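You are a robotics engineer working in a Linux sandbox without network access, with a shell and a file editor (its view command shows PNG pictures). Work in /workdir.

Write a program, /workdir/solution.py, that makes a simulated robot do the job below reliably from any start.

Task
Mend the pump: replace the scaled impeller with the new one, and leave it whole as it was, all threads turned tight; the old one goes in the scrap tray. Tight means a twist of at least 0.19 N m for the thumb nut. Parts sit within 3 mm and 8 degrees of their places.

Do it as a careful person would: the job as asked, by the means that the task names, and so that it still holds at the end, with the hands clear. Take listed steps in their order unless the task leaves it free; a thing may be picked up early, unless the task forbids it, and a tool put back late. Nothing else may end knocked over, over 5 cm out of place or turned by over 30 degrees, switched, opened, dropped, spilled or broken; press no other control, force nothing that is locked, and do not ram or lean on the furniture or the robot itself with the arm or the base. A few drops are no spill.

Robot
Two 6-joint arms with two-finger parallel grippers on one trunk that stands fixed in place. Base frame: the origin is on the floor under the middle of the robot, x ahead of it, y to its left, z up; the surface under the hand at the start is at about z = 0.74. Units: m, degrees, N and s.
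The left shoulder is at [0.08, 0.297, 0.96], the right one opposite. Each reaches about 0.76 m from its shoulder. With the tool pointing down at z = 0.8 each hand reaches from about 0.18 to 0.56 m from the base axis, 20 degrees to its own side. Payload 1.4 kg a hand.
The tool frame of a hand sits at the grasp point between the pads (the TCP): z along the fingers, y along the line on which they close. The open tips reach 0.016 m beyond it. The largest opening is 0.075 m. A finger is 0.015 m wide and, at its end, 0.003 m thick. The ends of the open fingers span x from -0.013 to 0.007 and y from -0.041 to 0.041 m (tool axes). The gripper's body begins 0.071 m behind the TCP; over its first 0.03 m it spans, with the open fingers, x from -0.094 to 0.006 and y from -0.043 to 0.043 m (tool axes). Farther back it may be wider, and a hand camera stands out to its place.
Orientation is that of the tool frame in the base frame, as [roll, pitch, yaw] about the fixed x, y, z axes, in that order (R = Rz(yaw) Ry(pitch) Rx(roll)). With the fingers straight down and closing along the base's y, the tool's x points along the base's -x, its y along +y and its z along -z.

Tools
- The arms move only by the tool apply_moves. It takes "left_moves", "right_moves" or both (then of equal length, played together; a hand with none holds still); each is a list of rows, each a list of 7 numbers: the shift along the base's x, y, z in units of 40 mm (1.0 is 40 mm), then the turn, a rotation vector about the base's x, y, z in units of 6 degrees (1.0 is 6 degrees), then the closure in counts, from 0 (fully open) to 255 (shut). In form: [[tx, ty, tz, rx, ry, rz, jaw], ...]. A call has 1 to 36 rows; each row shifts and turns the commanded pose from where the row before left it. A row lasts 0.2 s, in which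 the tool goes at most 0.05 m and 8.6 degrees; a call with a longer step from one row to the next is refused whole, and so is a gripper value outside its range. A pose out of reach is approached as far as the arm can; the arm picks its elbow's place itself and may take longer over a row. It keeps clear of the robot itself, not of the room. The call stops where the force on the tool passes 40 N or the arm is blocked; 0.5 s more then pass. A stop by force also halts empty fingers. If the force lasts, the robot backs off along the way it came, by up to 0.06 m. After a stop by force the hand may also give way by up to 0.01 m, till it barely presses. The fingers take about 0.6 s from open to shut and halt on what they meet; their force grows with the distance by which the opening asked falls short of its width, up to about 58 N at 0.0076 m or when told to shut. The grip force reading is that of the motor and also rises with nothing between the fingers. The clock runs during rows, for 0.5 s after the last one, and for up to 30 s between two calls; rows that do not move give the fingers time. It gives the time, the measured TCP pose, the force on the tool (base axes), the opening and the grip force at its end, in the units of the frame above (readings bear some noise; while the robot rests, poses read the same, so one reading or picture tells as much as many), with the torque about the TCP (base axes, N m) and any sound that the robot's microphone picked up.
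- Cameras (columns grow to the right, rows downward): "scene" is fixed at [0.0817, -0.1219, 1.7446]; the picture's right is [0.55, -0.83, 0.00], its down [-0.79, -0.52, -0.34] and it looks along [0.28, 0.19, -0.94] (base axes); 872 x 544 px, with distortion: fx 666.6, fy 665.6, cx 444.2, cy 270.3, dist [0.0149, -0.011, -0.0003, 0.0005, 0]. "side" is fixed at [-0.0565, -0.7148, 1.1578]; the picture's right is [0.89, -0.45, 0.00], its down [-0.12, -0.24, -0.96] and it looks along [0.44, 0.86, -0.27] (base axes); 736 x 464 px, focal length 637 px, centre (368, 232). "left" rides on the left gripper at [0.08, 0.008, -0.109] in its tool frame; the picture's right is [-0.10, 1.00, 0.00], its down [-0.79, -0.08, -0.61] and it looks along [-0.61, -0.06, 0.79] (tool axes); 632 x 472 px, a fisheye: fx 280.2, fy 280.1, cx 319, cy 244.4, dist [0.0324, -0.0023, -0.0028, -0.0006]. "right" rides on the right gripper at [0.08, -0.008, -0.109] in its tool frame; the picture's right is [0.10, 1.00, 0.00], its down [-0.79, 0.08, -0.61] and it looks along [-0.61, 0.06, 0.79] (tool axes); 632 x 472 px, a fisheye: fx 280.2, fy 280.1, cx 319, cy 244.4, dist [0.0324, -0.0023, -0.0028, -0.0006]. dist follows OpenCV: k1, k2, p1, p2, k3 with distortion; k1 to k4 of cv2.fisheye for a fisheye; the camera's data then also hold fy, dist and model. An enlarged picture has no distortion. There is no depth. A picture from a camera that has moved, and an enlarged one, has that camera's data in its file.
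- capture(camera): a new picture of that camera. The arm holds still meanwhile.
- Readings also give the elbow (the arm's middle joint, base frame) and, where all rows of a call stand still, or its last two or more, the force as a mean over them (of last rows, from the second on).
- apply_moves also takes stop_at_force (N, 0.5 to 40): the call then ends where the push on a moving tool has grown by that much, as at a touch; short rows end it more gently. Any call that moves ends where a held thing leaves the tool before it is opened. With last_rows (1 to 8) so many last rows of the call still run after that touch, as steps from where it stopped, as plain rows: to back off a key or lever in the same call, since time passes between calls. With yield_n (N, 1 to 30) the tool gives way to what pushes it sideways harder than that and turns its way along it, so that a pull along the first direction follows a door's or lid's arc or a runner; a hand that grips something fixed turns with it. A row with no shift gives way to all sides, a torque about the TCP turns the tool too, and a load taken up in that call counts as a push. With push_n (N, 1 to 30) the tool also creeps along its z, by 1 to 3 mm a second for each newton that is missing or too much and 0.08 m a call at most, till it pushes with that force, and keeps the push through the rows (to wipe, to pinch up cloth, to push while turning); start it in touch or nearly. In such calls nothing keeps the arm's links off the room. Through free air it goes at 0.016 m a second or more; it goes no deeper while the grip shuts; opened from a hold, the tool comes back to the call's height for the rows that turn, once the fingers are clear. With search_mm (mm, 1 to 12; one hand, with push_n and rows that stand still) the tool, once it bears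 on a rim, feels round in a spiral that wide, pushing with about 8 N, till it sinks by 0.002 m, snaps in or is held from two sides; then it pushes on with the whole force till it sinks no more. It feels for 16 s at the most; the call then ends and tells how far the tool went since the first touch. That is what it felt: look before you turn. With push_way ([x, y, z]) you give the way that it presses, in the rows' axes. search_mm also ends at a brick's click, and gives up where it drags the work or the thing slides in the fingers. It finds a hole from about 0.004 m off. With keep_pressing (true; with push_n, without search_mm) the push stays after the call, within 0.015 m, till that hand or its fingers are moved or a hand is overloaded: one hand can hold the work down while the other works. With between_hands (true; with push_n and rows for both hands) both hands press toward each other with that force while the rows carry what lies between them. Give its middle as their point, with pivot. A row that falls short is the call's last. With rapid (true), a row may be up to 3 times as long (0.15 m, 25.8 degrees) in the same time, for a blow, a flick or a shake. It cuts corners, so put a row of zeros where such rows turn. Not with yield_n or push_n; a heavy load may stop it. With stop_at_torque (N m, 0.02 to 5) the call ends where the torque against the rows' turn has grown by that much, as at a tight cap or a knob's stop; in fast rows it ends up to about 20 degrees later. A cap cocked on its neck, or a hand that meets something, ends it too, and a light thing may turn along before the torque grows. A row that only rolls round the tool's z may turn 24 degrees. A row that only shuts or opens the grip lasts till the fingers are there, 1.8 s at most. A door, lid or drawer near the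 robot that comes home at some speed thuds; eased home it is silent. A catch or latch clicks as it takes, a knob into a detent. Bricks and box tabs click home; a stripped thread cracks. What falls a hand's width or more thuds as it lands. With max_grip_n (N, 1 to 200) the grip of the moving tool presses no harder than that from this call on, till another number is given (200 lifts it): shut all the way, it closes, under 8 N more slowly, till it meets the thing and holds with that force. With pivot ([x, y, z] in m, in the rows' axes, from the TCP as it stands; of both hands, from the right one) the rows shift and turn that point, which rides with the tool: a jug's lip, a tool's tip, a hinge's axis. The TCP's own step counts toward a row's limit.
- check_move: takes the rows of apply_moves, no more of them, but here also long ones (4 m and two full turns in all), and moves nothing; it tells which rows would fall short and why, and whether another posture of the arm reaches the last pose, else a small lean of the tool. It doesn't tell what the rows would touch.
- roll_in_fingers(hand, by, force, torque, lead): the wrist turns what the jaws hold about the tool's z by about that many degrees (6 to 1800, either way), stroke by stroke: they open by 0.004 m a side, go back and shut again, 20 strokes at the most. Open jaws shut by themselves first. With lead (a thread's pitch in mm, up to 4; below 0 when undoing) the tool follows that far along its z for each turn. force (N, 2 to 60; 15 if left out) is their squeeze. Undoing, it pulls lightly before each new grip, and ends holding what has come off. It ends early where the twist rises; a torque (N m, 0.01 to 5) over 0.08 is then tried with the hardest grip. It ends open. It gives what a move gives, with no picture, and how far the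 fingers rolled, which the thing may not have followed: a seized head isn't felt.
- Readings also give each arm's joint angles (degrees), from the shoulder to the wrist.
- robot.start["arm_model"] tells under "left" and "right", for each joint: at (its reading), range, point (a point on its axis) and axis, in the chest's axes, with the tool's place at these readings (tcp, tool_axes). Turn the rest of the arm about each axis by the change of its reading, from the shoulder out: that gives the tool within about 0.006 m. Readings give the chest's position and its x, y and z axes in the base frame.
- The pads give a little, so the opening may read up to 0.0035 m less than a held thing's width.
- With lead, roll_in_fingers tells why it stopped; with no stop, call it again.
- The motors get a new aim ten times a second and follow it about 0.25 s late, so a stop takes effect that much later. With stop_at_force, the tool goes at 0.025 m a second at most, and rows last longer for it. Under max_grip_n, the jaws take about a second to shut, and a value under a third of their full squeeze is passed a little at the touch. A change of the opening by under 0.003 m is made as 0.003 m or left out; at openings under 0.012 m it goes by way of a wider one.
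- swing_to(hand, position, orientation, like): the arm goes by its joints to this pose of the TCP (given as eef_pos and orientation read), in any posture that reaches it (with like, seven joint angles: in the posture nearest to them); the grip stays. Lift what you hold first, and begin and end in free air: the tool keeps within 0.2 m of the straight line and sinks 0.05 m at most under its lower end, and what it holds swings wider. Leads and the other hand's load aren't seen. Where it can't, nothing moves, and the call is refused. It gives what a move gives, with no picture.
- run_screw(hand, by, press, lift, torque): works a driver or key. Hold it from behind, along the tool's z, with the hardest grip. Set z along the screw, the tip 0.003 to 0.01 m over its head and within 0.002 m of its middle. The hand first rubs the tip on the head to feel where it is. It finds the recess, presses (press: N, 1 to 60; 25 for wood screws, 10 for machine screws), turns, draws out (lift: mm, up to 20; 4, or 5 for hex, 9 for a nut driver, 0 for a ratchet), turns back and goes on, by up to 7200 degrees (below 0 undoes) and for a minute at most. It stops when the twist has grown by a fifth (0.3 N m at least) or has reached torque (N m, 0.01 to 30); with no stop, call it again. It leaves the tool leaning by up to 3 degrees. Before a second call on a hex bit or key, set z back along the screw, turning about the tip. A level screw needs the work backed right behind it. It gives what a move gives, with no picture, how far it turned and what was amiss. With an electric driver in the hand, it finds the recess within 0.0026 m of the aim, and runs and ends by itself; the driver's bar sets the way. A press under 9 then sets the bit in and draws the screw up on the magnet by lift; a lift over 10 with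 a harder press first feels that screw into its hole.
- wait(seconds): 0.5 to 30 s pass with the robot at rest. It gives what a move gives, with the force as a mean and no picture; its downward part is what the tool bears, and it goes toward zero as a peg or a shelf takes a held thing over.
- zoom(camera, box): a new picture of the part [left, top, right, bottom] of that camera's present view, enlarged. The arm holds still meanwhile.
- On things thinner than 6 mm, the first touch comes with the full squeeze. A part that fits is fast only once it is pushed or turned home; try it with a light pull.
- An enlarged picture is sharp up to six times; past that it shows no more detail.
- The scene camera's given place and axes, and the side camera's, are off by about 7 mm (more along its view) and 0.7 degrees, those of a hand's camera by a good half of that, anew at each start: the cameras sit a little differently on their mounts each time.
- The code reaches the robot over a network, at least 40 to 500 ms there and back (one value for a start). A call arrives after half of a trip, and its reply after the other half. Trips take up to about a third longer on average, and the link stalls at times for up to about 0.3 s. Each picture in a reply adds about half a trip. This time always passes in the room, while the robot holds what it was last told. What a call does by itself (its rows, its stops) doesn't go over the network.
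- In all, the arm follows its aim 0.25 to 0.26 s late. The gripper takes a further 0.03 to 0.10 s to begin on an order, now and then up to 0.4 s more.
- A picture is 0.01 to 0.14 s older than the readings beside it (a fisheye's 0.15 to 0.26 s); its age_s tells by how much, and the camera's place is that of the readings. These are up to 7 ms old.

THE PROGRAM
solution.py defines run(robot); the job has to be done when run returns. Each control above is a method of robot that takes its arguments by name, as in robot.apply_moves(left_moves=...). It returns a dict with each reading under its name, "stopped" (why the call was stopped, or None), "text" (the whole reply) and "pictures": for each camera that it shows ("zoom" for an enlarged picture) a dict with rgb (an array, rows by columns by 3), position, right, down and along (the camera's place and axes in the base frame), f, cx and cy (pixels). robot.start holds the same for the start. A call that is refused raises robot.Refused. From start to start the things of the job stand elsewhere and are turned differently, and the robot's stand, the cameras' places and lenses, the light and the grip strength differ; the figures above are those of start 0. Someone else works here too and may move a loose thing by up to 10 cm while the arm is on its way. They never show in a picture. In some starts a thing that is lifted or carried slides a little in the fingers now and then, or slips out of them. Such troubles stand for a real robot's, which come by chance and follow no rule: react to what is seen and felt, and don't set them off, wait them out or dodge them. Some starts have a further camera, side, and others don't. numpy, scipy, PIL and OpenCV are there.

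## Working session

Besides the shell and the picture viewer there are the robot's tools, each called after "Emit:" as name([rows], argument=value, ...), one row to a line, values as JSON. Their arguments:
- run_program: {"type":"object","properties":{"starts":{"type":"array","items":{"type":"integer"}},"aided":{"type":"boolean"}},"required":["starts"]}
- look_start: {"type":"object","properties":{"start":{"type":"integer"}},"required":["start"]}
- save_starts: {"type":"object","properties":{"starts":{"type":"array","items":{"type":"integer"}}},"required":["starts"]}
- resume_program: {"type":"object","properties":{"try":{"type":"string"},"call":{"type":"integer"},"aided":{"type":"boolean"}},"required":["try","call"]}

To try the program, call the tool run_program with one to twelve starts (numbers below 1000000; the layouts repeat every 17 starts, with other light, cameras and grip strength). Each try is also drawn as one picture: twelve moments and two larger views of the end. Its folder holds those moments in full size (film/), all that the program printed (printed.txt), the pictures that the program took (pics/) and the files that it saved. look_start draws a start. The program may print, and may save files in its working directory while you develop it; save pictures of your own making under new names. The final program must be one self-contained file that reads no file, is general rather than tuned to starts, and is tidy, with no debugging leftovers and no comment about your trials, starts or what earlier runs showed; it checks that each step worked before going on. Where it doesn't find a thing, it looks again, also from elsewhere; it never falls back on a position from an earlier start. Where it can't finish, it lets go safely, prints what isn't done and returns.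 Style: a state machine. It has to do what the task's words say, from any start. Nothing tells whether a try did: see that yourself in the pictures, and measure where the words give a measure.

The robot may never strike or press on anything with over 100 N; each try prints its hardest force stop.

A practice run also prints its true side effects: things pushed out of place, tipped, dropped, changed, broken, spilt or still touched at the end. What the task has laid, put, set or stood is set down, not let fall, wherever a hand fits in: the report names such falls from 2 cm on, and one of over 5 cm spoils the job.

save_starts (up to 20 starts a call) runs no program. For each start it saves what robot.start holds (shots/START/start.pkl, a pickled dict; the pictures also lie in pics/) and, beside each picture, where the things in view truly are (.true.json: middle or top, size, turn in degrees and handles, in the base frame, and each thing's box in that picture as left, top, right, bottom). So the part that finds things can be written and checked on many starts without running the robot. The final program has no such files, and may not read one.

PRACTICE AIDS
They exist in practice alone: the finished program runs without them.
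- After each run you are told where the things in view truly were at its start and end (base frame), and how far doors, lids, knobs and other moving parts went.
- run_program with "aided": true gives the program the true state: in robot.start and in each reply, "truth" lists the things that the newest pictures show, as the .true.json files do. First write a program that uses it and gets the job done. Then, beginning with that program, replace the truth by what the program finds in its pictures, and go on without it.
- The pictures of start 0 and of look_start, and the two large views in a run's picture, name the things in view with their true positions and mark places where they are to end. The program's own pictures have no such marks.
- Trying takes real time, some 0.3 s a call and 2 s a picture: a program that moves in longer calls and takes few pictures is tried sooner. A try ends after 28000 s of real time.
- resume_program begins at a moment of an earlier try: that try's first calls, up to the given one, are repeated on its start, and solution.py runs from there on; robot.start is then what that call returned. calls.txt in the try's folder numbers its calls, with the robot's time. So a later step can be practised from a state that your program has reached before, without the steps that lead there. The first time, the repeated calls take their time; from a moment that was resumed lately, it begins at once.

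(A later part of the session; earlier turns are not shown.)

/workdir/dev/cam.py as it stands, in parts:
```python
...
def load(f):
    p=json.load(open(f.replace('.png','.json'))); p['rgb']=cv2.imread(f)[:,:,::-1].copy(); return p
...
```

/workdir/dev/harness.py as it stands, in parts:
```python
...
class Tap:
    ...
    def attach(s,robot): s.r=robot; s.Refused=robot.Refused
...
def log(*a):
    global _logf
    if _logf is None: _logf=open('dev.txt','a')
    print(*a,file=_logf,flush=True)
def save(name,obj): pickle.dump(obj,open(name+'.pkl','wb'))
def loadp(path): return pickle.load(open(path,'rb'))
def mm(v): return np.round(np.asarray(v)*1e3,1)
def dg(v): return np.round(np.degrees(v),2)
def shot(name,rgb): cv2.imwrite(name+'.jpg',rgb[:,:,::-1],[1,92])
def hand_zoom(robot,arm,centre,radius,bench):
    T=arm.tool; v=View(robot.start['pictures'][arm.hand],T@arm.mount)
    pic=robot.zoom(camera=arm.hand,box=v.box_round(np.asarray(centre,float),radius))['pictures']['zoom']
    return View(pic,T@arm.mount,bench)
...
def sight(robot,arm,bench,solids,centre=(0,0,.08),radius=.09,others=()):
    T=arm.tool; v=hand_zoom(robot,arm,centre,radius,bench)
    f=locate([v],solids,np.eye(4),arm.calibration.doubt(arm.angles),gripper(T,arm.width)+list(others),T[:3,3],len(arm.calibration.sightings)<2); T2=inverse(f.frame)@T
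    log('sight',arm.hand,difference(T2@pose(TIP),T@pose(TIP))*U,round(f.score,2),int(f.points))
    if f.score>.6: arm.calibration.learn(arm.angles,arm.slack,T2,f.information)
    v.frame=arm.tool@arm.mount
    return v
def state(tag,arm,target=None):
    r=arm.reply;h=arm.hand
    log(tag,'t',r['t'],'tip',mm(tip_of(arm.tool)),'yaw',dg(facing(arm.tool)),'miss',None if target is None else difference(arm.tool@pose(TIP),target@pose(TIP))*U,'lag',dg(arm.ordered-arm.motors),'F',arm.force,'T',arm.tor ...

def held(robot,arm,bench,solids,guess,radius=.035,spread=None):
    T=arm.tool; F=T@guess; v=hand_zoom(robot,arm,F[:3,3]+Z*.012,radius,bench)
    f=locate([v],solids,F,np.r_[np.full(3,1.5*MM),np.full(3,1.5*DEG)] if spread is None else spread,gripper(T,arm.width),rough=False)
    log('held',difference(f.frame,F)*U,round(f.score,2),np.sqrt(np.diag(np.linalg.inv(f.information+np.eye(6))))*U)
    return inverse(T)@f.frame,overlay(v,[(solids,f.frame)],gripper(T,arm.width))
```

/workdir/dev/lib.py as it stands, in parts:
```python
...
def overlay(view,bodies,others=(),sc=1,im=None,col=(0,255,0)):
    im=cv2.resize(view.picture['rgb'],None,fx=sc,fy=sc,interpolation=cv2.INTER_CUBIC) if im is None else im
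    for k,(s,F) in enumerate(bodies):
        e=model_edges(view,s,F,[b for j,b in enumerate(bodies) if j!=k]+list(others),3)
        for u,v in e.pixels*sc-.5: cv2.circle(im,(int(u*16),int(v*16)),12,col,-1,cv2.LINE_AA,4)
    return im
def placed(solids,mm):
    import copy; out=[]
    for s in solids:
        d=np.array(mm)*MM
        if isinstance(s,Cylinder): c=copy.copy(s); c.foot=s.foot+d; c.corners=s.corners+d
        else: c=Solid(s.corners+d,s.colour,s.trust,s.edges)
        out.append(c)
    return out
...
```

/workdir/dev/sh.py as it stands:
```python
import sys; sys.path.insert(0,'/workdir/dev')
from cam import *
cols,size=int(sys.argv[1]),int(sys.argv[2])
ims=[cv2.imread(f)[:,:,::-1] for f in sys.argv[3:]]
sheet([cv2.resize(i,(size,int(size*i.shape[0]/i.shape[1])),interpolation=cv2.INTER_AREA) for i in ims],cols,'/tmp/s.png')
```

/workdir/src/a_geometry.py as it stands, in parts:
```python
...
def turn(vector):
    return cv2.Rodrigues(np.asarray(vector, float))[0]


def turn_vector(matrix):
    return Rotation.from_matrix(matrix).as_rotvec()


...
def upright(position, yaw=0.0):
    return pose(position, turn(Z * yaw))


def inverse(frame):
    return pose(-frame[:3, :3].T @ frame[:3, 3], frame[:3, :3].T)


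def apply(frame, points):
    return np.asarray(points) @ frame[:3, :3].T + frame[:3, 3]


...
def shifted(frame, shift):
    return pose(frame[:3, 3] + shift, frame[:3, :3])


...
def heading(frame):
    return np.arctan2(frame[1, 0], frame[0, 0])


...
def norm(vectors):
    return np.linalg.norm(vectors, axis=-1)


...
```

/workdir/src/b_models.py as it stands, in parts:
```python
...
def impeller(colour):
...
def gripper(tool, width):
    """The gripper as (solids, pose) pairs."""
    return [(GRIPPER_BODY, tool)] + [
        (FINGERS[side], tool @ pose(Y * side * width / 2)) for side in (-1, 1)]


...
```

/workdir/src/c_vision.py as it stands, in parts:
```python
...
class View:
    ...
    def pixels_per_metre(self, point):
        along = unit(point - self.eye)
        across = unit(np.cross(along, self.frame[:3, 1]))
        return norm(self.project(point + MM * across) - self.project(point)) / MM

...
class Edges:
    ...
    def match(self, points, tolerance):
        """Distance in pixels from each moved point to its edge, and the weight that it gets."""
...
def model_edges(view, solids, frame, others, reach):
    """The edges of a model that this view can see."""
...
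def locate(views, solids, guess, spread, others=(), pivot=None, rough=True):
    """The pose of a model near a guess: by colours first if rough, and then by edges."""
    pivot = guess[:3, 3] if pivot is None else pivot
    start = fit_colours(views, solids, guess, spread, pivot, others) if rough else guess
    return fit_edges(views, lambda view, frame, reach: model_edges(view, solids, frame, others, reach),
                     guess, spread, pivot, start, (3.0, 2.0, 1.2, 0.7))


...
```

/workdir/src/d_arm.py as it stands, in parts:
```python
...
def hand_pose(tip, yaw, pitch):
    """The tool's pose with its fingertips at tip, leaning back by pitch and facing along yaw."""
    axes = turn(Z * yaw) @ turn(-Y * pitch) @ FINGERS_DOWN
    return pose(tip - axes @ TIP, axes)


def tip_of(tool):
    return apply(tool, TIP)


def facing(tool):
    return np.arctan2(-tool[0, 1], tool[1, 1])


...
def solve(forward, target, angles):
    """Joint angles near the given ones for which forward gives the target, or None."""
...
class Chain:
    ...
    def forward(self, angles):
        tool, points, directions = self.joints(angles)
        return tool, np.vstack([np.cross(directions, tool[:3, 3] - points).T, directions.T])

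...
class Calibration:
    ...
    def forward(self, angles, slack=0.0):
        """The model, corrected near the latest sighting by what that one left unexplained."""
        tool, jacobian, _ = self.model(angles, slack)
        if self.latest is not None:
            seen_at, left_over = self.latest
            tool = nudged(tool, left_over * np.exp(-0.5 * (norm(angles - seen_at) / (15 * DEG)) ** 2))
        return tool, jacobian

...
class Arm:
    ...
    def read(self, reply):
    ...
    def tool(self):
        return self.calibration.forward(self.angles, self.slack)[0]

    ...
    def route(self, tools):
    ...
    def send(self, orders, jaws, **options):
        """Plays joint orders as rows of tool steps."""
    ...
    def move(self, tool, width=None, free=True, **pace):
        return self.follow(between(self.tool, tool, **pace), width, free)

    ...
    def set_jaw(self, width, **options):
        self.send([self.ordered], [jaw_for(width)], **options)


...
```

```bash
cd /workdir
cat >> dev/harness.py <<'EOF'
def best_turn(v,solids,F,others,period=90*DEG,step=4*DEG):
    def support(G):
        e=model_edges(v,solids,G,others,5); miss,w=e.match(e.points,.6*MM*v.pixels_per_metre(G[:3,3])); return (w*e.trust).sum()/e.trust.sum()
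    c=[F@upright((0,0,0),a) for a in np.arange(-period/2,period/2,step)]; s=[support(G) for G in c]
    return c[int(np.argmax(s))],np.round(s,2)
def lag_for(arm,F):
    T,J=arm.calibration.forward(arm.aim); return J.T@np.r_[F,np.cross(tip_of(T)-T[:3,3],F)]/STIFFNESS
EOF
cat > solution.py <<'EOF'
import sys; sys.path.insert(0,'/workdir/dev')
from harness import *
def run(real):
    robot,A,B,c,H,yaw=loadp('/workdir/runs/014_start0/ck1.pkl'); robot.attach(real)
    try:
        a=A['left']; b=A['right']; IMP=impeller('white')
        T=a.tool; v=hand_zoom(robot,a,(T@H)[:3,3]+Z*.012,.035,B['left']); t=time.time()
        F,s=best_turn(v,IMP,T@H,gripper(T,a.width)); log(s,time.time()-t); H=inverse(T)@F
        H,im=held(robot,a,B['left'],IMP,H); shot('a',im); log('yaw',dg(heading(T@H)))
        def part(p): return upright(np.array(p)*MM,yaw)@inverse(H)
        def where(tag): P=a.tool@H; log(tag,'t',a.reply['t'],mm(P[:3,3]),dg(turn_vector(P[:3,:3]@turn(-Z*yaw))),'lag',dg(a.ordered-a.motors),'F',a.force,a.reply['stopped'] or '')
        a.move(part((0,0,115))); sight(robot,a,B['left'],STAND,others=[(IMP,a.tool@H)]); where('hover')
        log('calls',robot.calls); save('ck1',(robot,A,B,c,H,yaw))
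        rng=np.random.default_rng(0)
        for name,amp,hold in(('dither1',[3,2.5,2,1.6,1.3,1,.8,.6,.4,.2],1),('dither2',[2,1.6,1.3,1.1,.9,.7,.5,.3],2)):
            for k in range(8):
                q=a.route([part((*rng.normal(0,1,2),118))])[0]
                o=[q+a.bias+(-1)**i*A_*FRICTION for i,A_ in enumerate(amp) for _ in range(hold)]+[q+a.bias]
                a.send(o,[255]*len(o)); a.aim=q
                log(name,dg(a.angles-q),mm((a.tool@H)[:3,3]-(a.calibration.forward(q)[0]@H)[:3,3]))
        for k in range(8):
            q=a.route([part((*rng.normal(0,1,2),118))])[0]; sg=np.array([1,1,-1,1,1,1])
            o=[q+a.bias-sg*(1*DEG+FRICTION)]*2+[q+a.bias+sg*FRICTION]
            a.send(o,[255]*len(o)); a.aim=q
            log('runup',dg(a.angles-q),mm((a.tool@H)[:3,3]-(a.calibration.forward(q)[0]@H)[:3,3]))
    finally: save('calls',robot.log)
EOF
```

```text
(no output)
```

Emit:
resume_program(try="014_start0", call=315, aided=true)

```text
start 0: the program ran to its end; ended at 561 s after 28 calls; force stops 0; side effects: pump impeller is still touched; picture: runs/015_start0/film.png
truly, at the start (base frame, m): new impeller middle [0.281, -0.008, 0.752], turned 148.0 degrees; pump housing middle [0.446, 0.095, 0.851], turned -90.0 degrees; thumb nut middle [0.46, 0.149, 0.864], turned -90.0 degrees; thumb nut middle [0.46, 0.041, 0.864], turned -90.0 degrees; scaled impeller middle [0.46, 0.095, 0.839], turned -90.0 degrees; pump scrap top [0.46, 0.263, 0.744], turned -92.0 degrees; green plug middle [0.371, -0.249, 0.748], turned 0.0 degrees; blue plug middle [0.327, -0.234, 0.748], turned 0.0 degrees; white plug middle [0.283, -0.269, 0.748], turned 0.0 degrees; red plug middle [0.239, -0.224, 0.748], turned 0.0 degrees; yellow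 plug middle [0.195, -0.254, 0.748], turned 0.0 degrees; scrap tray middle [0.46, 0.263, 0.752], turned -92.0 degrees; bearing ring middle [0.495, 0.4, 0.746], turned 90.0 degrees; wiring chart middle [0.744, -0.45, 0.873], turned -90.0 degrees; strainer basket middle [0.575, 0.392, 0.767], turned -65.0 degrees; leaflet middle [0.672, 0.006, 0.873], turned -92.0 degrees
truly, at the end (base frame, m): new impeller middle [0.462, 0.101, 0.87], turned -178.0 degrees; pump housing middle [0.26, 0.105, 0.771], turned -107.0 degrees; thumb nut middle [0.331, 0.215, 0.748], turned -75.0 degrees; thumb nut middle [0.327, 0.167, 0.748], turned -115.0 degrees; scaled impeller middle [0.453, 0.265, 0.756], turned -68.0 degrees; blue plug middle [0.327, -0.234, 0.748], turned 0.0 degrees; red plug middle [0.239, -0.224, 0.748], turned 0.0 degrees; scrap tray middle [0.46, 0.263, 0.752], turned -92.0 degrees; green plug middle [0.371, -0.249, 0.748], turned 0.0 degrees; white plug middle [0.283, -0.269, 0.748], turned 0.0 degrees; leaflet middle [0.672, 0.006, 0.873], turned -92.0 degrees; yellow plug middle [0.195, -0.254, 0.748], turned 0.0 degrees; strainer basket middle [0.575, 0.392, 0.767], turned -65.0 degrees; filter cylinder middle [0.665, 0.395, 0.774], turned -90.0 degrees; short spray arm middle [0.56, 0.477, 0.753], turned -1.0 degrees
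```

```bash
cd /workdir; cat runs/015_start0/dev.txt | cut -c1-230
```

```text
[0.59 0.59 0.58 0.6  0.59 0.6  0.6  0.6  0.6  0.6  0.6  0.62 0.62 0.64 0.64 0.69 0.67 0.64 0.63 0.65 0.63 0.62 0.6 ] 0.2444159984588623
held [ 0.28 -0.05  0.13 -0.3  -0.95  0.43] 0.91 [0.14 0.07 0.17 0.31 0.36 0.45]
yaw -164.7
sight left [ 0.17  0.51 -0.18  0.04 -0.22  0.11] 0.75 399
hover t 493.7 [ -0.1   0.6 115.3] [-0.08 -0.47 -0.01] lag [-0.69  1.15 -1.68  1.47 -0.79 -1.08] F [-6.3  2.4 -1.3] 
calls 319
dither1 [ 0.01  0.46 -0.18  0.16  0.02  0.06] [-0.5  0.1 -2.5]
dither1 [ 0.07  0.25 -0.34  0.24 -0.1   0.13] [-0.2 -0.9 -0.3]
dither1 [ 0.02 -0.03  0.23  0.08  0.08 -0.12] [-1.3  1.  -0.9]
dither1 [-0.03 -0.07  0.75 -0.04 -0.25 -0.02] [-3.6  1.4 -2.9]
dither1 [-0.19 -0.04 -0.25  0.49 -0.07  0.02] [-0.2  1.4  1.3]
dither1 [-0.04 -0.29  0.43  0.11 -0.06 -0.09] [-2.   1.4  0.1]
dither1 [-0.18  0.05  0.77 -0.32  0.09  0.1 ] [-1.8  2.7 -3.8]
dither1 [-0.17 -0.62  0.71  0.01  0.04  0.1 ] [-1.9  2.6  1.1]
dither2 [-0.08 -0.1   0.39 -0.25  0.1   0.11] [-0.3  1.  -1. ]
dither2 [ 0.05 -0.05  0.64 -0.17  0.02 -0.04] [-2.4  1.1 -2.5]
dither2 [ 0.05  0.24 -0.14  0.31  0.04  0.1 ] [-1.1  0.3 -1.2]
dither2 [-0.1   0.18 -0.3   0.38 -0.06 -0.  ] [-0.1  0.7  0. ]
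dither2 [-0.03  0.38 -0.25  0.52  0.03  0.16] [-1.4  1.  -1.7]
dither2 [-0.25  0.37  0.6  -0.12  0.07  0.03] [-2.   3.4 -5.4]
dither2 [-0.08  0.17  0.49 -0.22  0.12  0.02] [-1.3  1.7 -3.4]
dither2 [-0.16  0.1   0.62 -0.24 -0.02  0.08] [-1.7  2.1 -3.5]
runup [-0.02 -0.43  0.85 -0.38  0.16  0.15] [-1.6  1.6 -0.7]
runup [-0.02 -0.51  1.08 -0.19  0.23  0.12] [-3.2  2.9 -1.3]
runup [-0.13 -0.58  1.32 -0.27  0.18  0.06] [-3.6  3.9 -1.9]
runup [ 0.07 -0.73  1.   -0.14  0.28 -0.03] [-2.9  2.3  0.6]
runup [-0.07 -0.39  0.47  0.16  0.05 -0.02] [-2.   2.   0.5]
runup [-0.08 -0.68  1.05 -0.11  0.15  0.26] [-3.2  2.9 -0. ]
runup [-0.28 -0.41  0.4   0.2   0.28  0.21] [-0.8  3.6  1. ]
runup [-0.01 -0.33  0.32  0.15  0.39  0.17] [-1.1  2.1  0.8]
```

```bash
cd /workdir; cat > solution.py <<'EOF'
import sys; sys.path.insert(0,'/workdir/dev')
from harness import *
def run(real):
    robot,A,B,c,H,yaw=loadp('/workdir/runs/015_start0/ck1.pkl'); robot.attach(real)
    try:
        a=A['left']; b=A['right']; IMP=impeller('white')
        def part(p): return upright(np.array(p)*MM,yaw)@inverse(H)
        def where(tag): P=a.tool@H; log(tag,'t',a.reply['t'],mm(P[:3,3]),dg(turn_vector(P[:3,:3]@turn(-Z*yaw))),'lag',dg(a.ordered-a.motors),'F',a.force,a.reply['stopped'] or '')
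        a.move(part((2,-1.5,106))); where('off')
        a.read(robot.apply_moves(left_moves=[[0,0,0,0,0,0,255]]*3,push_n=20,search_mm=5,push_way=[0,0,-1])); where('searched'); log(a.reply['text'][:1500])
        shot('a',hand_zoom(robot,b,(0,0,.1),.035,B['right']).picture['rgb'])
        a.read(robot.apply_moves(left_moves=[[0,0,0,0,0,0,255]]*3)); where('after')
    finally: save('calls',robot.log)
EOF
```

```text
(no output)
```

Emit:
resume_program(try="015_start0", call=319, aided=true)

```text
start 0: the program ran to its end; ended at 504 s after 4 calls; force stops 0; side effects: pump impeller is still touched; picture: runs/016_start0/film.png
truly, at the start (base frame, m): new impeller middle [0.281, -0.008, 0.752], turned 148.0 degrees; pump housing middle [0.446, 0.095, 0.851], turned -90.0 degrees; thumb nut middle [0.46, 0.149, 0.864], turned -90.0 degrees; thumb nut middle [0.46, 0.041, 0.864], turned -90.0 degrees; scaled impeller middle [0.46, 0.095, 0.839], turned -90.0 degrees; pump scrap top [0.46, 0.263, 0.744], turned -92.0 degrees; green plug middle [0.371, -0.249, 0.748], turned 0.0 degrees; blue plug middle [0.327, -0.234, 0.748], turned 0.0 degrees; white plug middle [0.283, -0.269, 0.748], turned 0.0 degrees; red plug middle [0.239, -0.224, 0.748], turned 0.0 degrees; yellow plug middle [0.195, -0.254, 0.748], turned 0.0 degrees; scrap tray middle [0.46, 0.263, 0.752], turned -92.0 degrees; bearing ring middle [0.495, 0.4, 0.746], turned 90.0 degrees; wiring chart middle [0.744, -0.45, 0.873], turned -90.0 degrees; strainer basket middle [0.575, 0.392, 0.767], turned -65.0 degrees; leaflet middle [0.672, 0.006, 0.873], turned -92.0 degrees
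truly, at the end (base frame, m): new impeller middle [0.46, 0.095, 0.847], turned -179.0 degrees; pump housing middle [0.26, 0.105, 0.771], turned -107.0 degrees; thumb nut middle [0.331, 0.215, 0.748], turned -75.0 degrees; thumb nut middle [0.327, 0.167, 0.748], turned -115.0 degrees; scaled impeller middle [0.453, 0.265, 0.756], turned -68.0 degrees; pump scrap top [0.46, 0.263, 0.744], turned -92.0 degrees; blue plug middle [0.327, -0.234, 0.748], turned 0.0 degrees; scrap tray middle [0.46, 0.263, 0.752], turned -92.0 degrees; red plug middle [0.239, -0.224, 0.748], turned 0.0 degrees; green plug middle [0.371, -0.249, 0.748], turned 0.0 degrees; leaflet middle [0.672, 0.006, 0.873], turned -92.0 degrees; white plug middle [0.283, -0.269, 0.748], turned 0.0 degrees; bearing ring middle [0.495, 0.4, 0.746], turned 90.0 degrees; strainer basket middle [0.575, 0.392, 0.767], turned -65.0 degrees; filter cylinder middle [0.665, 0.395, 0.774], turned -90.0 degrees; short spray arm middle [0.56, 0.477, 0.753], turned -1.0 degrees
```

```bash
cd /workdir; cat runs/016_start0/dev.txt | cut -c1-330 | grep -v ^right
```

```text
off t 494.9 [  0.7   0.1 106.3] [-0.15  0.13 -0.25] lag [-0.53  1.33 -1.25  0.86 -0.5  -0.74] F [-8.   4.4 -0.4] 
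searched t 502.4 [-0.5 -0.3 96.3] [-0.39  1.47 -0.16] lag [-0.25 -0.13 -1.17  1.18  0.38 -0.76] F [-3.49  1.32 10.88] stopped in row 3 (left hand): it sank and bears again, or is held from two sides; the commanded pose is now the measured one
t: 502.4
left_eef_pos: [0.4637, 0.0837, 0.8703]
left_orientation: [178.6, 19.3, 138.8]
left_force: [0.7, -1.6, 0.0]
left_mean force: [-3.49, 1.32, 10.88]
left_wrist_torque: [0.1, 0.07, 0.01]
left_width: 0.0158
left_grasp_force: 57.7
left_joint angles: [28.3, 36.0, 0.0, 82.0, 42.8, 87.1, -12.2]
left_elbow: [0.2141, 0.2169, 1.1742]
left joints allow a turn about the tool's z of: [110.0, -130.0]
the left tool went since the first touch: [0.0004, -0.0002, -0.0053]
chest position: [-0.0, -0.0, 0.96]
chest axes: [[1.0, 0.0, 0.0], [0.0, 1.0, 0.0], [0.0, 0.0, 1.0]]
stopped in row 3 (left hand): it sank and bears again, or is held from two sides; the commanded pose is now the measured one
after t 503.9 [-0.4 -0.4 96.4] [-0.42  1.44 -0.16] lag [-0.25 -0.12 -1.17  1.21  0.39 -0.77] F [ 0.5  -0.69  1.6 ] 
```

```bash
cd /workdir; cat >> dev/harness.py <<'EOF'
def point_slopes(a,point):
    T,J=a.calibration.forward(a.angles,a.slack); p=apply(T,point); return p,J[:3]+np.cross(J[3:].T,p-T[:3,3]).T
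def align(a,point,place,within=.3*MM,tries=12,verbose=False):
    for k in range(tries):
        p,J=point_slopes(a,point); left=np.zeros(6); left[[1,3,4]]=np.linalg.solve(J[:,[1,3,4]],place-p)
        off=np.abs(left)*norm(J.T)*(np.arange(6)>2); moves=off>within
        if verbose: log('   ',dg(left),mm(off[3:5]),dg(a.ordered-a.motors))
        if norm(off)<1.3*within or not moves.any(): return k,left
        way=np.sign(left); step=left+way*np.where(way==a.way,0,1.3*FRICTION)
        a.way=np.where(moves,way,a.way); a.aim=np.where(moves,a.angles+left,a.aim)
        a.send([a.ordered+moves*step],[a.jaw])
    return tries,left
EOF
cat > solution.py <<'EOF'
import sys; sys.path.insert(0,'/workdir/dev')
from harness import *
def run(real):
    robot,A,B,c,H,yaw=loadp('/workdir/runs/015_start0/ck1.pkl'); robot.attach(real)
    try:
        a=A['left']; b=A['right']; IMP=impeller('white')
        def part(p): return upright(np.array(p)*MM,yaw)@inverse(H)
        def where(tag): P=a.tool@H; log(tag,'t',a.reply['t'],mm(P[:3,3]),dg(turn_vector(P[:3,:3]@turn(-Z*yaw))),'lag',dg(a.ordered-a.motors),'F',a.force,a.reply['stopped'] or '')
        rng=np.random.default_rng(0)
        for k in range(8):
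            t=np.r_[rng.normal(0,2,2),112]
            a.move(part(t+(0,0,18))); a.move(part(t+(0,0,4)))
            n,left=align(a,H[:3,3],t*MM,verbose=k<3)
            a.send([a.ordered+np.eye(6)[1]*(left[1]+.1*DEG)],[255])
            log(n,mm((a.tool@H)[:3,3]-t*MM)); a.aim=a.angles.copy()
        for k in range(4):
            t=np.r_[0,0,104]
            a.move(part(t+(0,0,18))); a.move(part(t+(0,0,4)))
            n,left=align(a,H[:3,3],t*MM)
            a.send([a.ordered+np.eye(6)[1]*(left[1]+1.0*DEG)],[255]); where(f'peck {n}'); a.aim=a.angles.copy()
            if (a.tool@H)[2,3]<.1025: break
        for f in (2,4,6,9,12,15,18,21,24,27,30):
            P=a.tool@H; a.aim=a.route([part((0,0,P[2,3]/MM-2))])[0]
            a.send([a.aim+a.bias+lag_for(a,-Z*f)]*2,[255]*2); where(f'push {f}')
        a.aim=a.angles.copy(); a.send([a.aim+a.bias]*2,[255]*2); where('relax')
        shot('a',hand_zoom(robot,b,(0,0,.1),.035,B['right']).picture['rgb'])
        a.set_jaw(30*MM); where('open'); a.move(shifted(a.tool,Z*.04))
        log('calls',robot.calls); save('ck1',(robot,A,B,c))
    finally: save('calls',robot.log)
EOF
```

```text
(no output)
```

Emit:
resume_program(try="015_start0", call=319, aided=true)

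```text
start 0: the program ran to its end; ended at 572 s after 83 calls; force stops 0; side effects: none; picture: runs/017_start0/film.png
truly, at the start (base frame, m): new impeller middle [0.281, -0.008, 0.752], turned 148.0 degrees; pump housing middle [0.446, 0.095, 0.851], turned -90.0 degrees; thumb nut middle [0.46, 0.149, 0.864], turned -90.0 degrees; thumb nut middle [0.46, 0.041, 0.864], turned -90.0 degrees; scaled impeller middle [0.46, 0.095, 0.839], turned -90.0 degrees; pump scrap top [0.46, 0.263, 0.744], turned -92.0 degrees; green plug middle [0.371, -0.249, 0.748], turned 0.0 degrees; blue plug middle [0.327, -0.234, 0.748], turned 0.0 degrees; white plug middle [0.283, -0.269, 0.748], turned 0.0 degrees; red plug middle [0.239, -0.224, 0.748], turned 0.0 degrees; yellow plug middle [0.195, -0.254, 0.748], turned 0.0 degrees; scrap tray middle [0.46, 0.263, 0.752], turned -92.0 degrees; bearing ring middle [0.495, 0.4, 0.746], turned 90.0 degrees; wiring chart middle [0.744, -0.45, 0.873], turned -90.0 degrees; strainer basket middle [0.575, 0.392, 0.767], turned -65.0 degrees; leaflet middle [0.672, 0.006, 0.873], turned -92.0 degrees
truly, at the end (base frame, m): new impeller middle [0.46, 0.095, 0.839], turned -179.0 degrees; pump housing middle [0.26, 0.105, 0.771], turned -107.0 degrees; thumb nut middle [0.331, 0.215, 0.748], turned -75.0 degrees; thumb nut middle [0.327, 0.167, 0.748], turned -115.0 degrees; scaled impeller middle [0.453, 0.265, 0.756], turned -68.0 degrees; pump scrap top [0.46, 0.263, 0.744], turned -92.0 degrees; blue plug middle [0.327, -0.234, 0.748], turned 0.0 degrees; red plug middle [0.239, -0.224, 0.748], turned 0.0 degrees; green plug middle [0.371, -0.249, 0.748], turned 0.0 degrees; scrap tray middle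 [0.46, 0.263, 0.752], turned -92.0 degrees; leaflet middle [0.672, 0.006, 0.873], turned -92.0 degrees; white plug middle [0.283, -0.269, 0.748], turned 0.0 degrees; bearing ring middle [0.495, 0.4, 0.746], turned 90.0 degrees; strainer basket middle [0.575, 0.392, 0.767], turned -65.0 degrees; filter cylinder middle [0.665, 0.395, 0.774], turned -90.0 degrees; short spray arm middle [0.56, 0.477, 0.753], turned -1.0 degrees
```

```bash
cd /workdir; cat runs/017_start0/dev.txt | cut -c1-230; python3 -c "
import pickle
for n,name,kw,r in pickle.load(open('runs/017_start0/calls.pkl','rb')):
    for k in r:
        if 'sound' in k or 'hear' in k: print(n,k,r[k])
"
```

```text
    [ 0.    1.31  0.    0.16 -0.54  0.  ] [0.8 1.9] [-0.42  1.42 -0.4   0.47 -0.48 -0.73]
    [ 0.    0.74  0.   -0.25  0.1   0.  ] [1.2 0.3] [-0.36  1.15 -0.91  1.04 -0.32 -0.52]
    [ 0.    0.33  0.   -0.02 -0.18  0.  ] [0.1 0.6] [-0.49  0.72 -0.89  0.69  0.12 -0.54]
    [ 0.    0.16  0.   -0.13  0.04  0.  ] [0.6 0.1] [-0.32  0.69 -1.1   0.78 -0.4  -0.54]
    [ 0.    0.15  0.   -0.13  0.    0.  ] [0.6 0. ] [-0.33  0.68 -1.11  0.66 -0.44 -0.55]
    [ 0.    0.13  0.   -0.11 -0.19  0.  ] [0.5 0.7] [-0.23  0.65 -1.11  0.55 -0.44 -0.55]
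    [ 0.    0.2   0.   -0.06 -0.17  0.  ] [0.3 0.6] [-0.31  0.68 -1.03  0.41 -0.62 -0.54]
    [0.   0.2  0.   0.37 0.08 0.  ] [1.8 0.3] [-0.33  0.66 -1.    0.81 -0.55 -0.57]
    [0.   0.18 0.   0.05 0.09 0.  ] [0.3 0.3] [-0.48  0.65 -1.02  1.21 -0.58 -0.58]
    [ 0.    0.21  0.   -0.12 -0.08  0.  ] [0.6 0.3] [-0.27  0.67 -1.    1.02  0.04 -0.57]
    [ 0.    0.17  0.   -0.07  0.01  0.  ] [0.3 0. ] [-0.25  0.63 -1.    0.62  0.14 -0.56]
10 [-0.2  0.3 -0.1]
    [0.   0.64 0.   0.07 0.01 0.  ] [0.3 0. ] [-0.14  0.58  0.13  0.04  0.11 -0.32]
0 [-0.2 -0.7 -0.5]
    [ 0.    0.24  0.   -0.18  0.69  0.  ] [0.9 2.4] [-0.31  0.83 -0.76  0.79 -0.43 -1.12]
    [ 0.    0.01  0.   -0.27 -0.17  0.  ] [1.3 0.6] [-0.25  0.79 -1.08  0.83  0.11 -0.93]
    [ 0.   -0.01  0.   -0.11  0.07  0.  ] [0.5 0.2] [-0.31  0.81 -1.14  0.77 -0.48 -0.92]
    [ 0.   -0.01  0.   -0.12  0.05  0.  ] [0.6 0.2] [-0.26  0.81 -1.14  0.66 -0.49 -0.89]
    [0.   0.03 0.   0.01 0.04 0.  ] [0.  0.1] [-0.32  0.83 -1.11  0.64 -0.52 -0.93]
4 [-0.1 -0.2  0. ]
8 [0.3 0.1 1.1]
2 [-0.4  0.1 -1. ]
2 [-0.6  0.4 -3.2]
3 [-1.   0.6 -0.5]
10 [-1.1 -0.   0.6]
peck 2 t 556.1 [ -0.7   0.5 101.5] [-0.31  1.09  0.45] lag [-0.31  1.24 -0.44  0.7  -0.25 -0.39] F [-7.3  2.3 -0.6] 
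push 2 t 557.2 [  0.    0.7 101.6] [-0.25  0.65  0.43] lag [-0.24  0.37  0.44 -0.39  0.18 -0.88] F [ 5.  -1.8  4.4] 
push 4 t 558.3 [ -0.2   0.5 100.1] [-0.24  0.68  0.36] lag [-0.28  0.88  0.59  0.15  0.21 -0.85] F [ 0.7 -0.7  4. ] 
push 6 t 559.4 [-0.4  0.5 99.2] [-0.31  0.57  0.36] lag [-0.26  1.69  0.78  0.52  0.23 -0.84] F [ 2.3 -1.1  6.2] 
push 9 t 560.5 [-0.7  0.5 96.5] [-0.4   0.54  0.39] lag [-0.27  2.61  0.85  1.44  0.31 -0.9 ] F [-2.4  1.2  6.3] 
push 12 t 561.6 [-0.9  0.3 95.7] [-0.45  0.61  0.31] lag [-0.24  3.58  1.74  1.36  0.43 -0.84] F [-1.3  0.2 11. ] 
push 15 t 562.7 [-1.4  0.1 94.5] [-0.5   0.74  0.36] lag [-0.19  4.44  2.28  1.73  0.54 -0.92] F [ 1.  -1.  12.7] 
push 18 t 563.8 [-1.7  0.3 91.6] [-0.41  0.92  0.28] lag [-0.15  5.08  2.84  2.16  0.59 -0.84] F [ 2.7  0.  17.3] 
push 21 t 564.9 [-2.6  0.5 83.8] [-0.24  1.4   0.15] lag [-0.16  5.36  3.3   2.77  0.73 -0.73] F [-2.1  0.  16.2] 
push 24 t 566.0 [-4.   0.9 80.9] [-0.21  1.63  0.17] lag [-0.16  6.65  4.35  2.    0.82 -0.77] F [ 0.   0.  23.4] 
push 27 t 567.1 [-4.2  1.1 79.4] [-0.26  1.42  0.24] lag [-0.3   7.91  4.64  2.51  0.76 -0.85] F [ 1.4  0.  27.9] 
push 30 t 568.2 [-5.6  2.  74.4] [0.05 1.95 0.24] lag [-0.22  8.29  5.22  2.76  0.77 -0.84] F [-3.2  0.4 28.7] 
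relax t 569.7 [-0.5  0.8 86.9] [-0.29  0.5   0.14] lag [-0.4   1.28 -0.01 -0.22 -0.68 -0.45] F [-8.   3.5  1.5] 
open t 571.1 [-0.6  1.  86. ] [-0.2   0.62  0.15] lag [-0.41  1.11  0.07 -0.28 -0.71 -0.45] F [-7.21  3.59  0.55] 
calls 402
```

```bash
cd /workdir
cat > solution.py <<'EOF'
import sys; sys.path.insert(0,'/workdir/dev')
from harness import *
def run(real):
    robot,A,B,c=loadp('/workdir/runs/017_start0/ck1.pkl'); robot.attach(real)
    try:
        a=A['left']; b=A['right']; IMP=impeller('white'); OPEN=STAND+placed(IMP,(0,0,SEAT))
        def azi(p,sg=1): return np.arctan2(c[1]+p[1]-.3*sg,.4+p[0])
        def hp(p,pitch=15,yaw=0,sg=1): p=np.array(p)*MM; return hand_pose(p,azi(p,sg)+yaw*DEG,pitch*DEG)
        def where(tag): P=a.tool@H; log(tag,'t',a.reply['t'],mm(P[:3,3]),dg(turn_vector(P[:3,:3])),'lag',dg(a.ordered-a.motors),'F',a.force,'T',a.torque,a.reply['stopped'] or '')
        def pick(solids,F,z,w,rad):
            p=F[:3,3]/MM; a.move(hp((p[0],p[1],160)),w*MM); a.move(hp(p+(0,0,z+40))); v=hand_zoom(robot,a,F[:3,3]+Z*.01,rad,B['left'])
            f=locate([v],solids,F,np.r_[4*MM,4*MM,1*MM,.3*DEG,.3*DEG,3*DEG],gripper(a.tool,a.width)); F=f.frame; log('part',round(f.score,2),mm(F[:3,3]),dg(heading(F)))
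            T=hp(F[:3,3]/MM+(0,0,z)); a.move(T); state('at',a,T); a.set_jaw(0); state('shut',a,T); H=inverse(a.tool)@F; H[1,3]=-(H[:3,:3]@(Z*z*MM))[1]
            a.move(shifted(a.tool,Z*.02)); H,im=held(robot,a,B['left'],solids,H,rad); return H
        H=pick(HOUSING,upright([-.186,.006,0],-17*DEG),41,44,.08)
        a.move(shifted(a.tool,Z*.125))
        def part(p,yaw=0): return upright(np.array(p)*MM,yaw)@inverse(H)
        a.move(part((0,0,145))); sight(robot,a,B['left'],OPEN,others=[(HOUSING,a.tool@H)]); H,im=held(robot,a,B['left'],HOUSING,H,.08)
        for k in range(4):
            t=np.r_[0,0,126]
            a.move(part(t+(0,0,18))); a.move(part(t+(0,0,4))); v=sight(robot,a,B['left'],OPEN,others=[(HOUSING,a.tool@H)])
            shot('a',overlay(v,[(OPEN,np.eye(4)),(HOUSING,a.tool@H)],gripper(a.tool,a.width)))
            n,left=align(a,H[:3,3],t*MM); where('aligned')
            a.send([a.ordered+np.eye(6)[1]*(left[1]+1.0*DEG)],[255]); where(f'peck {n}'); a.aim=a.angles.copy()
            if (a.tool@H)[2,3]<.1235: break
        for z in (115,105,95,88,84,80):
            a.move(part((0,0,z)),free=False); where(f'z{z}')
        for f in (4,8,12,16,20):
            a.aim=a.route([part((0,0,80))])[0]
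            a.send([a.aim+a.bias+lag_for(a,-Z*f)]*2,[255]*2); where(f'push {f}')
        a.send([a.aim+a.bias]*2,[255]*2); where('relax')
        a.set_jaw(44*MM); a.move(shifted(a.tool,Z*.045))
        CLOSED=STAND+placed(HOUSING,(0,0,DECK)); sight(robot,a,B['left'],CLOSED)
        H=pick(NUT,upright([-.132,.072,0]),5.5,36,.035); H=inverse(a.tool)@upright((a.tool@H)[:3,3],facing(a.tool)-azi((0,-.054)))
        a.move(shifted(a.tool,Z*.13)); a.move(part((0,-54,145)))
        sight(robot,a,B['left'],CLOSED,others=[(NUT,a.tool@H)]); H,im=held(robot,a,B['left'],NUT,H)
        log('calls',robot.calls); save('ck1',(robot,A,B,c,H))
        for k in range(4):
            t=np.r_[0,-54,126]
            a.move(part(t+(0,0,18))); a.move(part(t+(0,0,4))); v=sight(robot,a,B['left'],CLOSED,others=[(NUT,a.tool@H)])
            shot('b',overlay(v,[(CLOSED,np.eye(4)),(NUT,a.tool@H)],gripper(a.tool,a.width)))
            n,left=align(a,H[:3,3],t*MM); where('aligned')
            a.send([a.ordered+np.eye(6)[1]*(left[1]+1.0*DEG)],[255]); where(f'peck {n}'); a.aim=a.angles.copy()
            if (a.tool@H)[2,3]<.1245: break
        for f in (3,6):
            a.aim=a.route([part((0,-54,122))])[0]
            a.send([a.aim+a.bias+lag_for(a,-Z*f)]*2,[255]*2); where(f'push {f}')
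        shot('c',hand_zoom(robot,b,(0,-.054,.125),.03,B['right']).picture['rgb'])
        log('calls',robot.calls); save('ck2',(robot,A,B,c,H))
    finally: save('calls',robot.log)
EOF
```

```text
(no output)
```

Emit:
resume_program(try="017_start0", call=402, aided=true)

```text
start 0: the program ran to its end; ended at 634 s after 59 calls; force stops 0; side effects: none; picture: runs/018_start0/film.png
truly, at the start (base frame, m): new impeller middle [0.281, -0.008, 0.752], turned 148.0 degrees; pump housing middle [0.446, 0.095, 0.851], turned -90.0 degrees; thumb nut middle [0.46, 0.149, 0.864], turned -90.0 degrees; thumb nut middle [0.46, 0.041, 0.864], turned -90.0 degrees; scaled impeller middle [0.46, 0.095, 0.839], turned -90.0 degrees; pump scrap top [0.46, 0.263, 0.744], turned -92.0 degrees; green plug middle [0.371, -0.249, 0.748], turned 0.0 degrees; blue plug middle [0.327, -0.234, 0.748], turned 0.0 degrees; white plug middle [0.283, -0.269, 0.748], turned 0.0 degrees; red plug middle [0.239, -0.224, 0.748], turned 0.0 degrees; yellow plug middle [0.195, -0.254, 0.748], turned 0.0 degrees; scrap tray middle [0.46, 0.263, 0.752], turned -92.0 degrees; bearing ring middle [0.495, 0.4, 0.746], turned 90.0 degrees; wiring chart middle [0.744, -0.45, 0.873], turned -90.0 degrees; strainer basket middle [0.575, 0.392, 0.767], turned -65.0 degrees; leaflet middle [0.672, 0.006, 0.873], turned -92.0 degrees
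truly, at the end (base frame, m): new impeller middle [0.46, 0.095, 0.839], turned -179.0 degrees; pump housing middle [0.446, 0.095, 0.851], turned -90.0 degrees; thumb nut middle [0.331, 0.215, 0.748], turned -75.0 degrees; thumb nut middle [0.323, 0.175, 0.75], turned -115.0 degrees; scaled impeller middle [0.453, 0.265, 0.756], turned -68.0 degrees; pump scrap top [0.46, 0.263, 0.744], turned -92.0 degrees; blue plug middle [0.327, -0.234, 0.748], turned 0.0 degrees; red plug middle [0.239, -0.224, 0.748], turned 0.0 degrees; green plug middle [0.371, -0.249, 0.748], turned 0.0 degrees; leaflet middle [0.672, 0.006, 0.873], turned -92.0 degrees; white plug middle [0.283, -0.269, 0.748], turned 0.0 degrees; scrap tray middle [0.46, 0.263, 0.752], turned -92.0 degrees; bearing ring middle [0.495, 0.4, 0.746], turned 90.0 degrees; strainer basket middle [0.575, 0.392, 0.767], turned -65.0 degrees; filter cylinder middle [0.665, 0.395, 0.774], turned -90.0 degrees
```

```bash
cd /workdir; cat runs/018_start0/dev.txt | cut -c1-230;  R=runs/018_start0; python3 dev/sh.py 3 500 $R/[abc].jpg
```

```text
part 0.96 [-187.4    5.4   -0.3] -16.61
at t 577.9 tip [-188.     6.2   40.9] yaw -43.19 miss [-0.57  0.79  0.17  0.03 -0.07  0.01] lag [-0.2   0.55 -0.23  0.53 -0.   -0.34] F [0.5 0.2 2.7] T [ 0.02  0.06 -0.08] w 43.7 g 0.1 
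shut t 579.0 tip [-188.2    6.3   40.7] yaw -43.21 miss [-0.77  0.86 -0.03  0.01 -0.05 -0.02] lag [-0.17  0.54 -0.29  0.59  0.04 -0.33] F [ 0.88 -0.57  3.08] T [ 0.06  0.17 -0.01] w 28.8 g 57.4 
held [-0.14  0.2  -0.28  0.12  0.02  0.07] 0.94 [0.06 0.05 0.06 0.06 0.1  0.05]
sight left [-0.42 -1.09  0.42  0.01 -0.12 -0.08] 0.79 424
held [-0.06 -0.02  0.01  0.01  0.08 -0.  ] 0.94 [0.06 0.05 0.06 0.06 0.1  0.05]
sight left [-0.37  0.53 -0.21  0.05  0.02  0.07] 0.81 353
aligned t 592.5 [ -0.1   0.  127.1] [-0.32  0.3  -0.51] lag [-0.41  0.59 -0.99  0.48 -0.61 -0.55] F [-4.8  1.8 -1.3] T [ 0.01 -0.09  0.03] 
peck 5 t 593.5 [ -0.9   0.2 121. ] [-0.05  0.9  -0.44] lag [-0.49  1.   -1.17  0.74 -0.58 -0.63] F [-8.1  3.9 -1.7] T [-0.07 -0.11 -0.05] 
z115 t 594.4 [ -0.9  -0.6 112.2] [ 0.12  0.69 -0.06] lag [ 0.07 -1.36 -0.2   0.23  0.32 -0.18] F [ 5.8 -2.3 -0.1] T [-0.04  0.05 -0.08] 
z105 t 595.2 [ -0.6  -0.3 101.8] [ 0.12  0.52 -0.02] lag [-0.04  0.17 -0.49  0.55  0.23 -0.19] F [ 5.2 -1.7  1.3] T [-0.02  0.11 -0.04] 
z95 t 596.1 [-1.  -0.5 93.6] [ 0.04  0.4  -0.08] lag [-0.13  0.45 -0.55  0.46  0.23 -0.18] F [2.9 0.1 0.9] T [ 0.    0.09 -0.04] 
z88 t 597.0 [-0.  -1.1 88.7] [-0.12  0.14 -0.04] lag [-0.14  0.64 -0.38  0.42  0.22 -0.23] F [-0.1  0.6  2.2] T [-0.03  0.06 -0.08] 
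z84 t 597.9 [ 0.  -1.1 85.2] [-0.12  0.14 -0.09] lag [-0.14  0.66 -0.3   0.31  0.23 -0.19] F [0.8 1.  0.8] T [ 0.    0.11 -0.03] 
z80 t 598.9 [-0.4 -0.9 81.2] [-0.07  0.23 -0.1 ] lag [-0.13  0.66 -0.27  0.18  0.23 -0.18] F [ 0.8 -0.1  2.5] T [-0.02  0.05 -0.04] 
push 4 t 600.0 [-1.1 -0.9 80. ] [-0.14  0.3  -0.09] lag [-0.48  1.18 -0.2   1.26 -0.15 -0.69] F [-1.4  0.2  2.5] T [-0.04 -0.04 -0.04] 
push 8 t 601.0 [-1.4 -1.2 79.2] [-0.21  0.38 -0.11] lag [-0.39  2.3   0.49  1.92 -0.05 -0.69] F [ 0.9 -0.1  7.7] T [ 0.07  0.   -0.02] 
push 12 t 602.1 [-1.7 -1.  78.1] [-0.14  0.49 -0.08] lag [-0.46  3.36  1.19  2.53 -0.07 -0.73] F [ 0.  -0.5 10.7] T [ 0.09 -0.03 -0.01] 
push 16 t 603.2 [-2.5 -1.  77. ] [-0.1   0.75 -0.11] lag [-0.45  4.35  2.03  2.96  0.02 -0.72] F [-4.4  0.6 12. ] T [-0.03 -0.21 -0.05] 
push 20 t 604.4 [-3.  -1.3 76.1] [-0.1   0.87 -0.06] lag [-0.56  5.43  2.78  3.54  0.04 -0.82] F [ 1.4 -0.9 17.6] T [ 0.02  0.29 -0.03] 
relax t 605.6 [-0.7 -1.1 80.8] [-0.06  0.24 -0.16] lag [-0.48 -0.06 -0.69  0.51 -0.23 -0.64] F [-3.2  1.3 -2.2] T [ 0.02 -0.04  0.01] 
sight left [ 0.6   1.29 -1.71 -0.08  0.08  0.14] 0.87 599
part 0.89 [-133.    73.2   -0.5] -0.01
at t 613.9 tip [-132.9   72.9    5. ] yaw -26.26 miss [ 0.06 -0.25  0.01 -0.05 -0.05  0.02] lag [-1.02  0.72 -0.    0.25  0.09 -0.6 ] F [-0.7 -0.2  2.9] T [ 0.    0.09 -0.06] w 36.0 g 0.1 
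shut t 615.0 tip [-133.4   73.2    4.3] yaw -26.26 miss [-0.43  0.04 -0.66  0.03  0.1   0.02] lag [-1.02  0.57  0.01  0.22  0.09 -0.59] F [-0.84  0.28  3.35] T [ 0.02  0.1  -0.04] w 24.7 g 57.3 
held [-0.76  0.41  0.24  0.39  0.39  0.  ] 0.93 [ 0.59  0.41  0.52  1.23  0.89 55.67]
sight left [ 0.03  0.29 -1.14  0.3   0.06 -0.12] 0.29 564
held [ 0.06 -0.05  0.06 -0.14  0.09 -0.  ] 0.38 [ 1.12  0.78  1.43  3.07  4.29 57.28]
calls 448
sight left [ 1.07  1.96  0.7  -0.05 -0.07  0.27] 0.86 549
aligned t 629.9 [ -0.1 -54.  126.8] [-0.92  0.92 -0.85] lag [ 0.29  0.16  0.36 -0.08 -0.35  0.09] F [ 6.9 -4.   0.8] T [0.06 0.07 0.08] 
peck 6 t 630.8 [ -1.6 -53.9 124.3] [-0.96  1.31 -0.79] lag [ 0.26  1.17 -0.01  0.1  -0.12 -0.02] F [-1.7  1.5  1.9] T [0.04 0.   0.  ] 
push 3 t 632.0 [ -1.  -52.6 123. ] [-0.82  0.78 -0.36] lag [ 0.08  1.19  0.63 -0.    0.86  0.21] F [-3.8  3.4  2.3] T [-0.01  0.03 -0.09] 
push 6 t 633.2 [ -1.2 -52.8 122.5] [-0.91  0.82 -0.38] lag [0.09 2.15 1.07 0.47 0.95 0.21] F [ 3.4 -2.4  7.8] T [ 0.01  0.15 -0.05] 
calls 461
```

View /tmp/s.png

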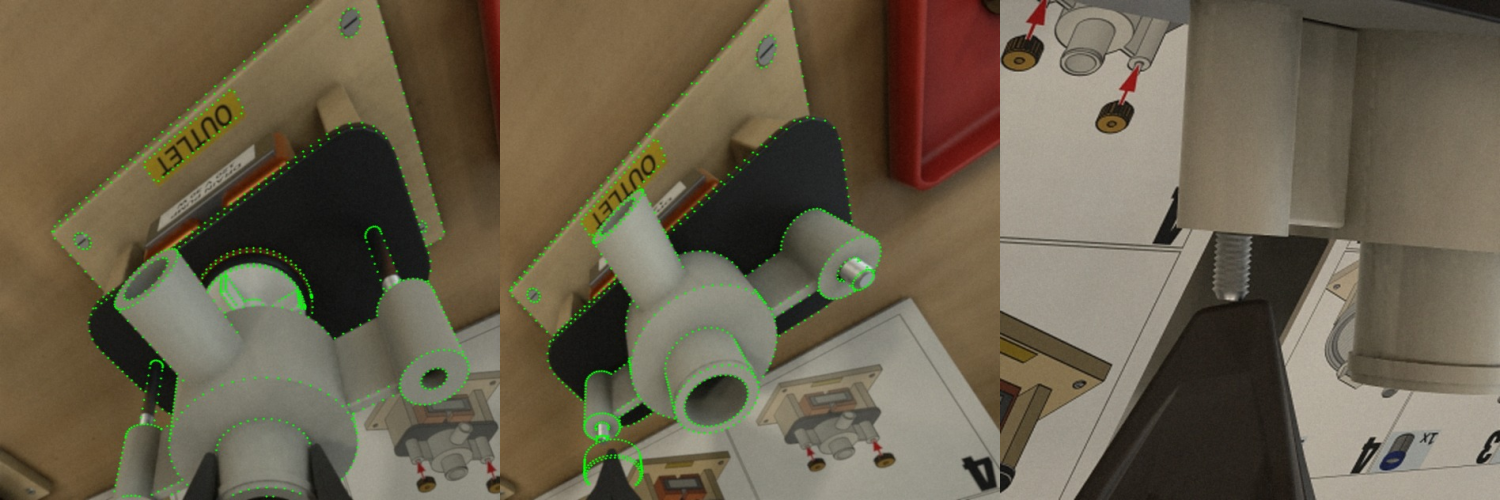

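```bash
cd /workdir; python3 -c "
import pickle
for n,name,kw,r in pickle.load(open('runs/018_start0/calls.pkl','rb')):
    if 438<=n<=449: print(n,name,r.get('t'),r.get('left_eef_pos'),r.get('left_width'),r.get('left_grasp_force'),r.get('stopped'),[ (t['centre'],t['tilt']) for t in r.get('truth',[]) if t['name']=='thumb nut'], [k for k in r if k not in ('text','t','stopped','truth') and not k.startswith(('left','right','chest'))])
"; ls runs/018_start0/pics | tail -8; cat runs/018_start0/printed.txt
```

```text
438 apply_moves 610.5 [0.3257, 0.149, 0.9237] 0.036 0.1 None [([0.331, 0.215, 0.748], 0), ([0.327, 0.167, 0.748], 0)] []
439 apply_moves 612.2 [0.3285, 0.1527, 0.809] 0.036 0.1 None [([0.331, 0.215, 0.748], 0), ([0.327, 0.167, 0.748], 0)] []
440 zoom None None None None None [([0.331, 0.215, 0.748], 0), ([0.327, 0.167, 0.748], 0)] ['5.31 times; it has an f, cx and cy of its own']
441 apply_moves 613.9 [0.3264, 0.1564, 0.7664] 0.036 0.1 None [([0.331, 0.215, 0.748], 0), ([0.327, 0.167, 0.748], 0)] []
442 apply_moves 615.0 [0.3259, 0.1567, 0.7657] 0.0247 57.3 None [([0.331, 0.215, 0.748], 0), ([0.327, 0.168, 0.748], 0)] []
443 apply_moves 615.9 [0.3242, 0.1589, 0.7847] 0.0247 58.3 None [([0.331, 0.215, 0.748], 0), ([0.325, 0.17, 0.766], 1)] []
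444 zoom None None None None None [([0.331, 0.215, 0.748], 0), ([0.325, 0.17, 0.766], 1)] ['4.62 times; it has an f, cx and cy of its own']
445 apply_moves 618.9 [0.3228, 0.1587, 0.9139] 0.0 44.4 stopped in row 6 (left hand): the held thing left the tool; the commanded pose is now the measured one [([0.331, 0.215, 0.748], 0), ([0.323, 0.175, 0.75], 34)] ['heard', 'stopped in row 6 (left hand)']
446 apply_moves 621.2 [0.4637, 0.0305, 0.9159] 0.0 44.5 None [([0.331, 0.215, 0.748], 0), ([0.323, 0.175, 0.75], 34)] []
447 zoom None None None None None [([0.331, 0.215, 0.748], 0), ([0.323, 0.175, 0.75], 34)] ['1.59 times; it has an f, cx and cy of its own']
448 zoom None None None None None [([0.331, 0.215, 0.748], 0), ([0.323, 0.175, 0.75], 34)] ['4.58 times; it has an f, cx and cy of its own']
449 apply_moves 623.0 [0.4622, 0.0298, 0.9089] 0.0 44.8 None [([0.331, 0.215, 0.748], 0), ([0.323, 0.175, 0.75], 34)] []
508_zoom.json
508_zoom.png
509_zoom.json
509_zoom.png
512_zoom.json
512_zoom.png
522_zoom.json
522_zoom.png
```

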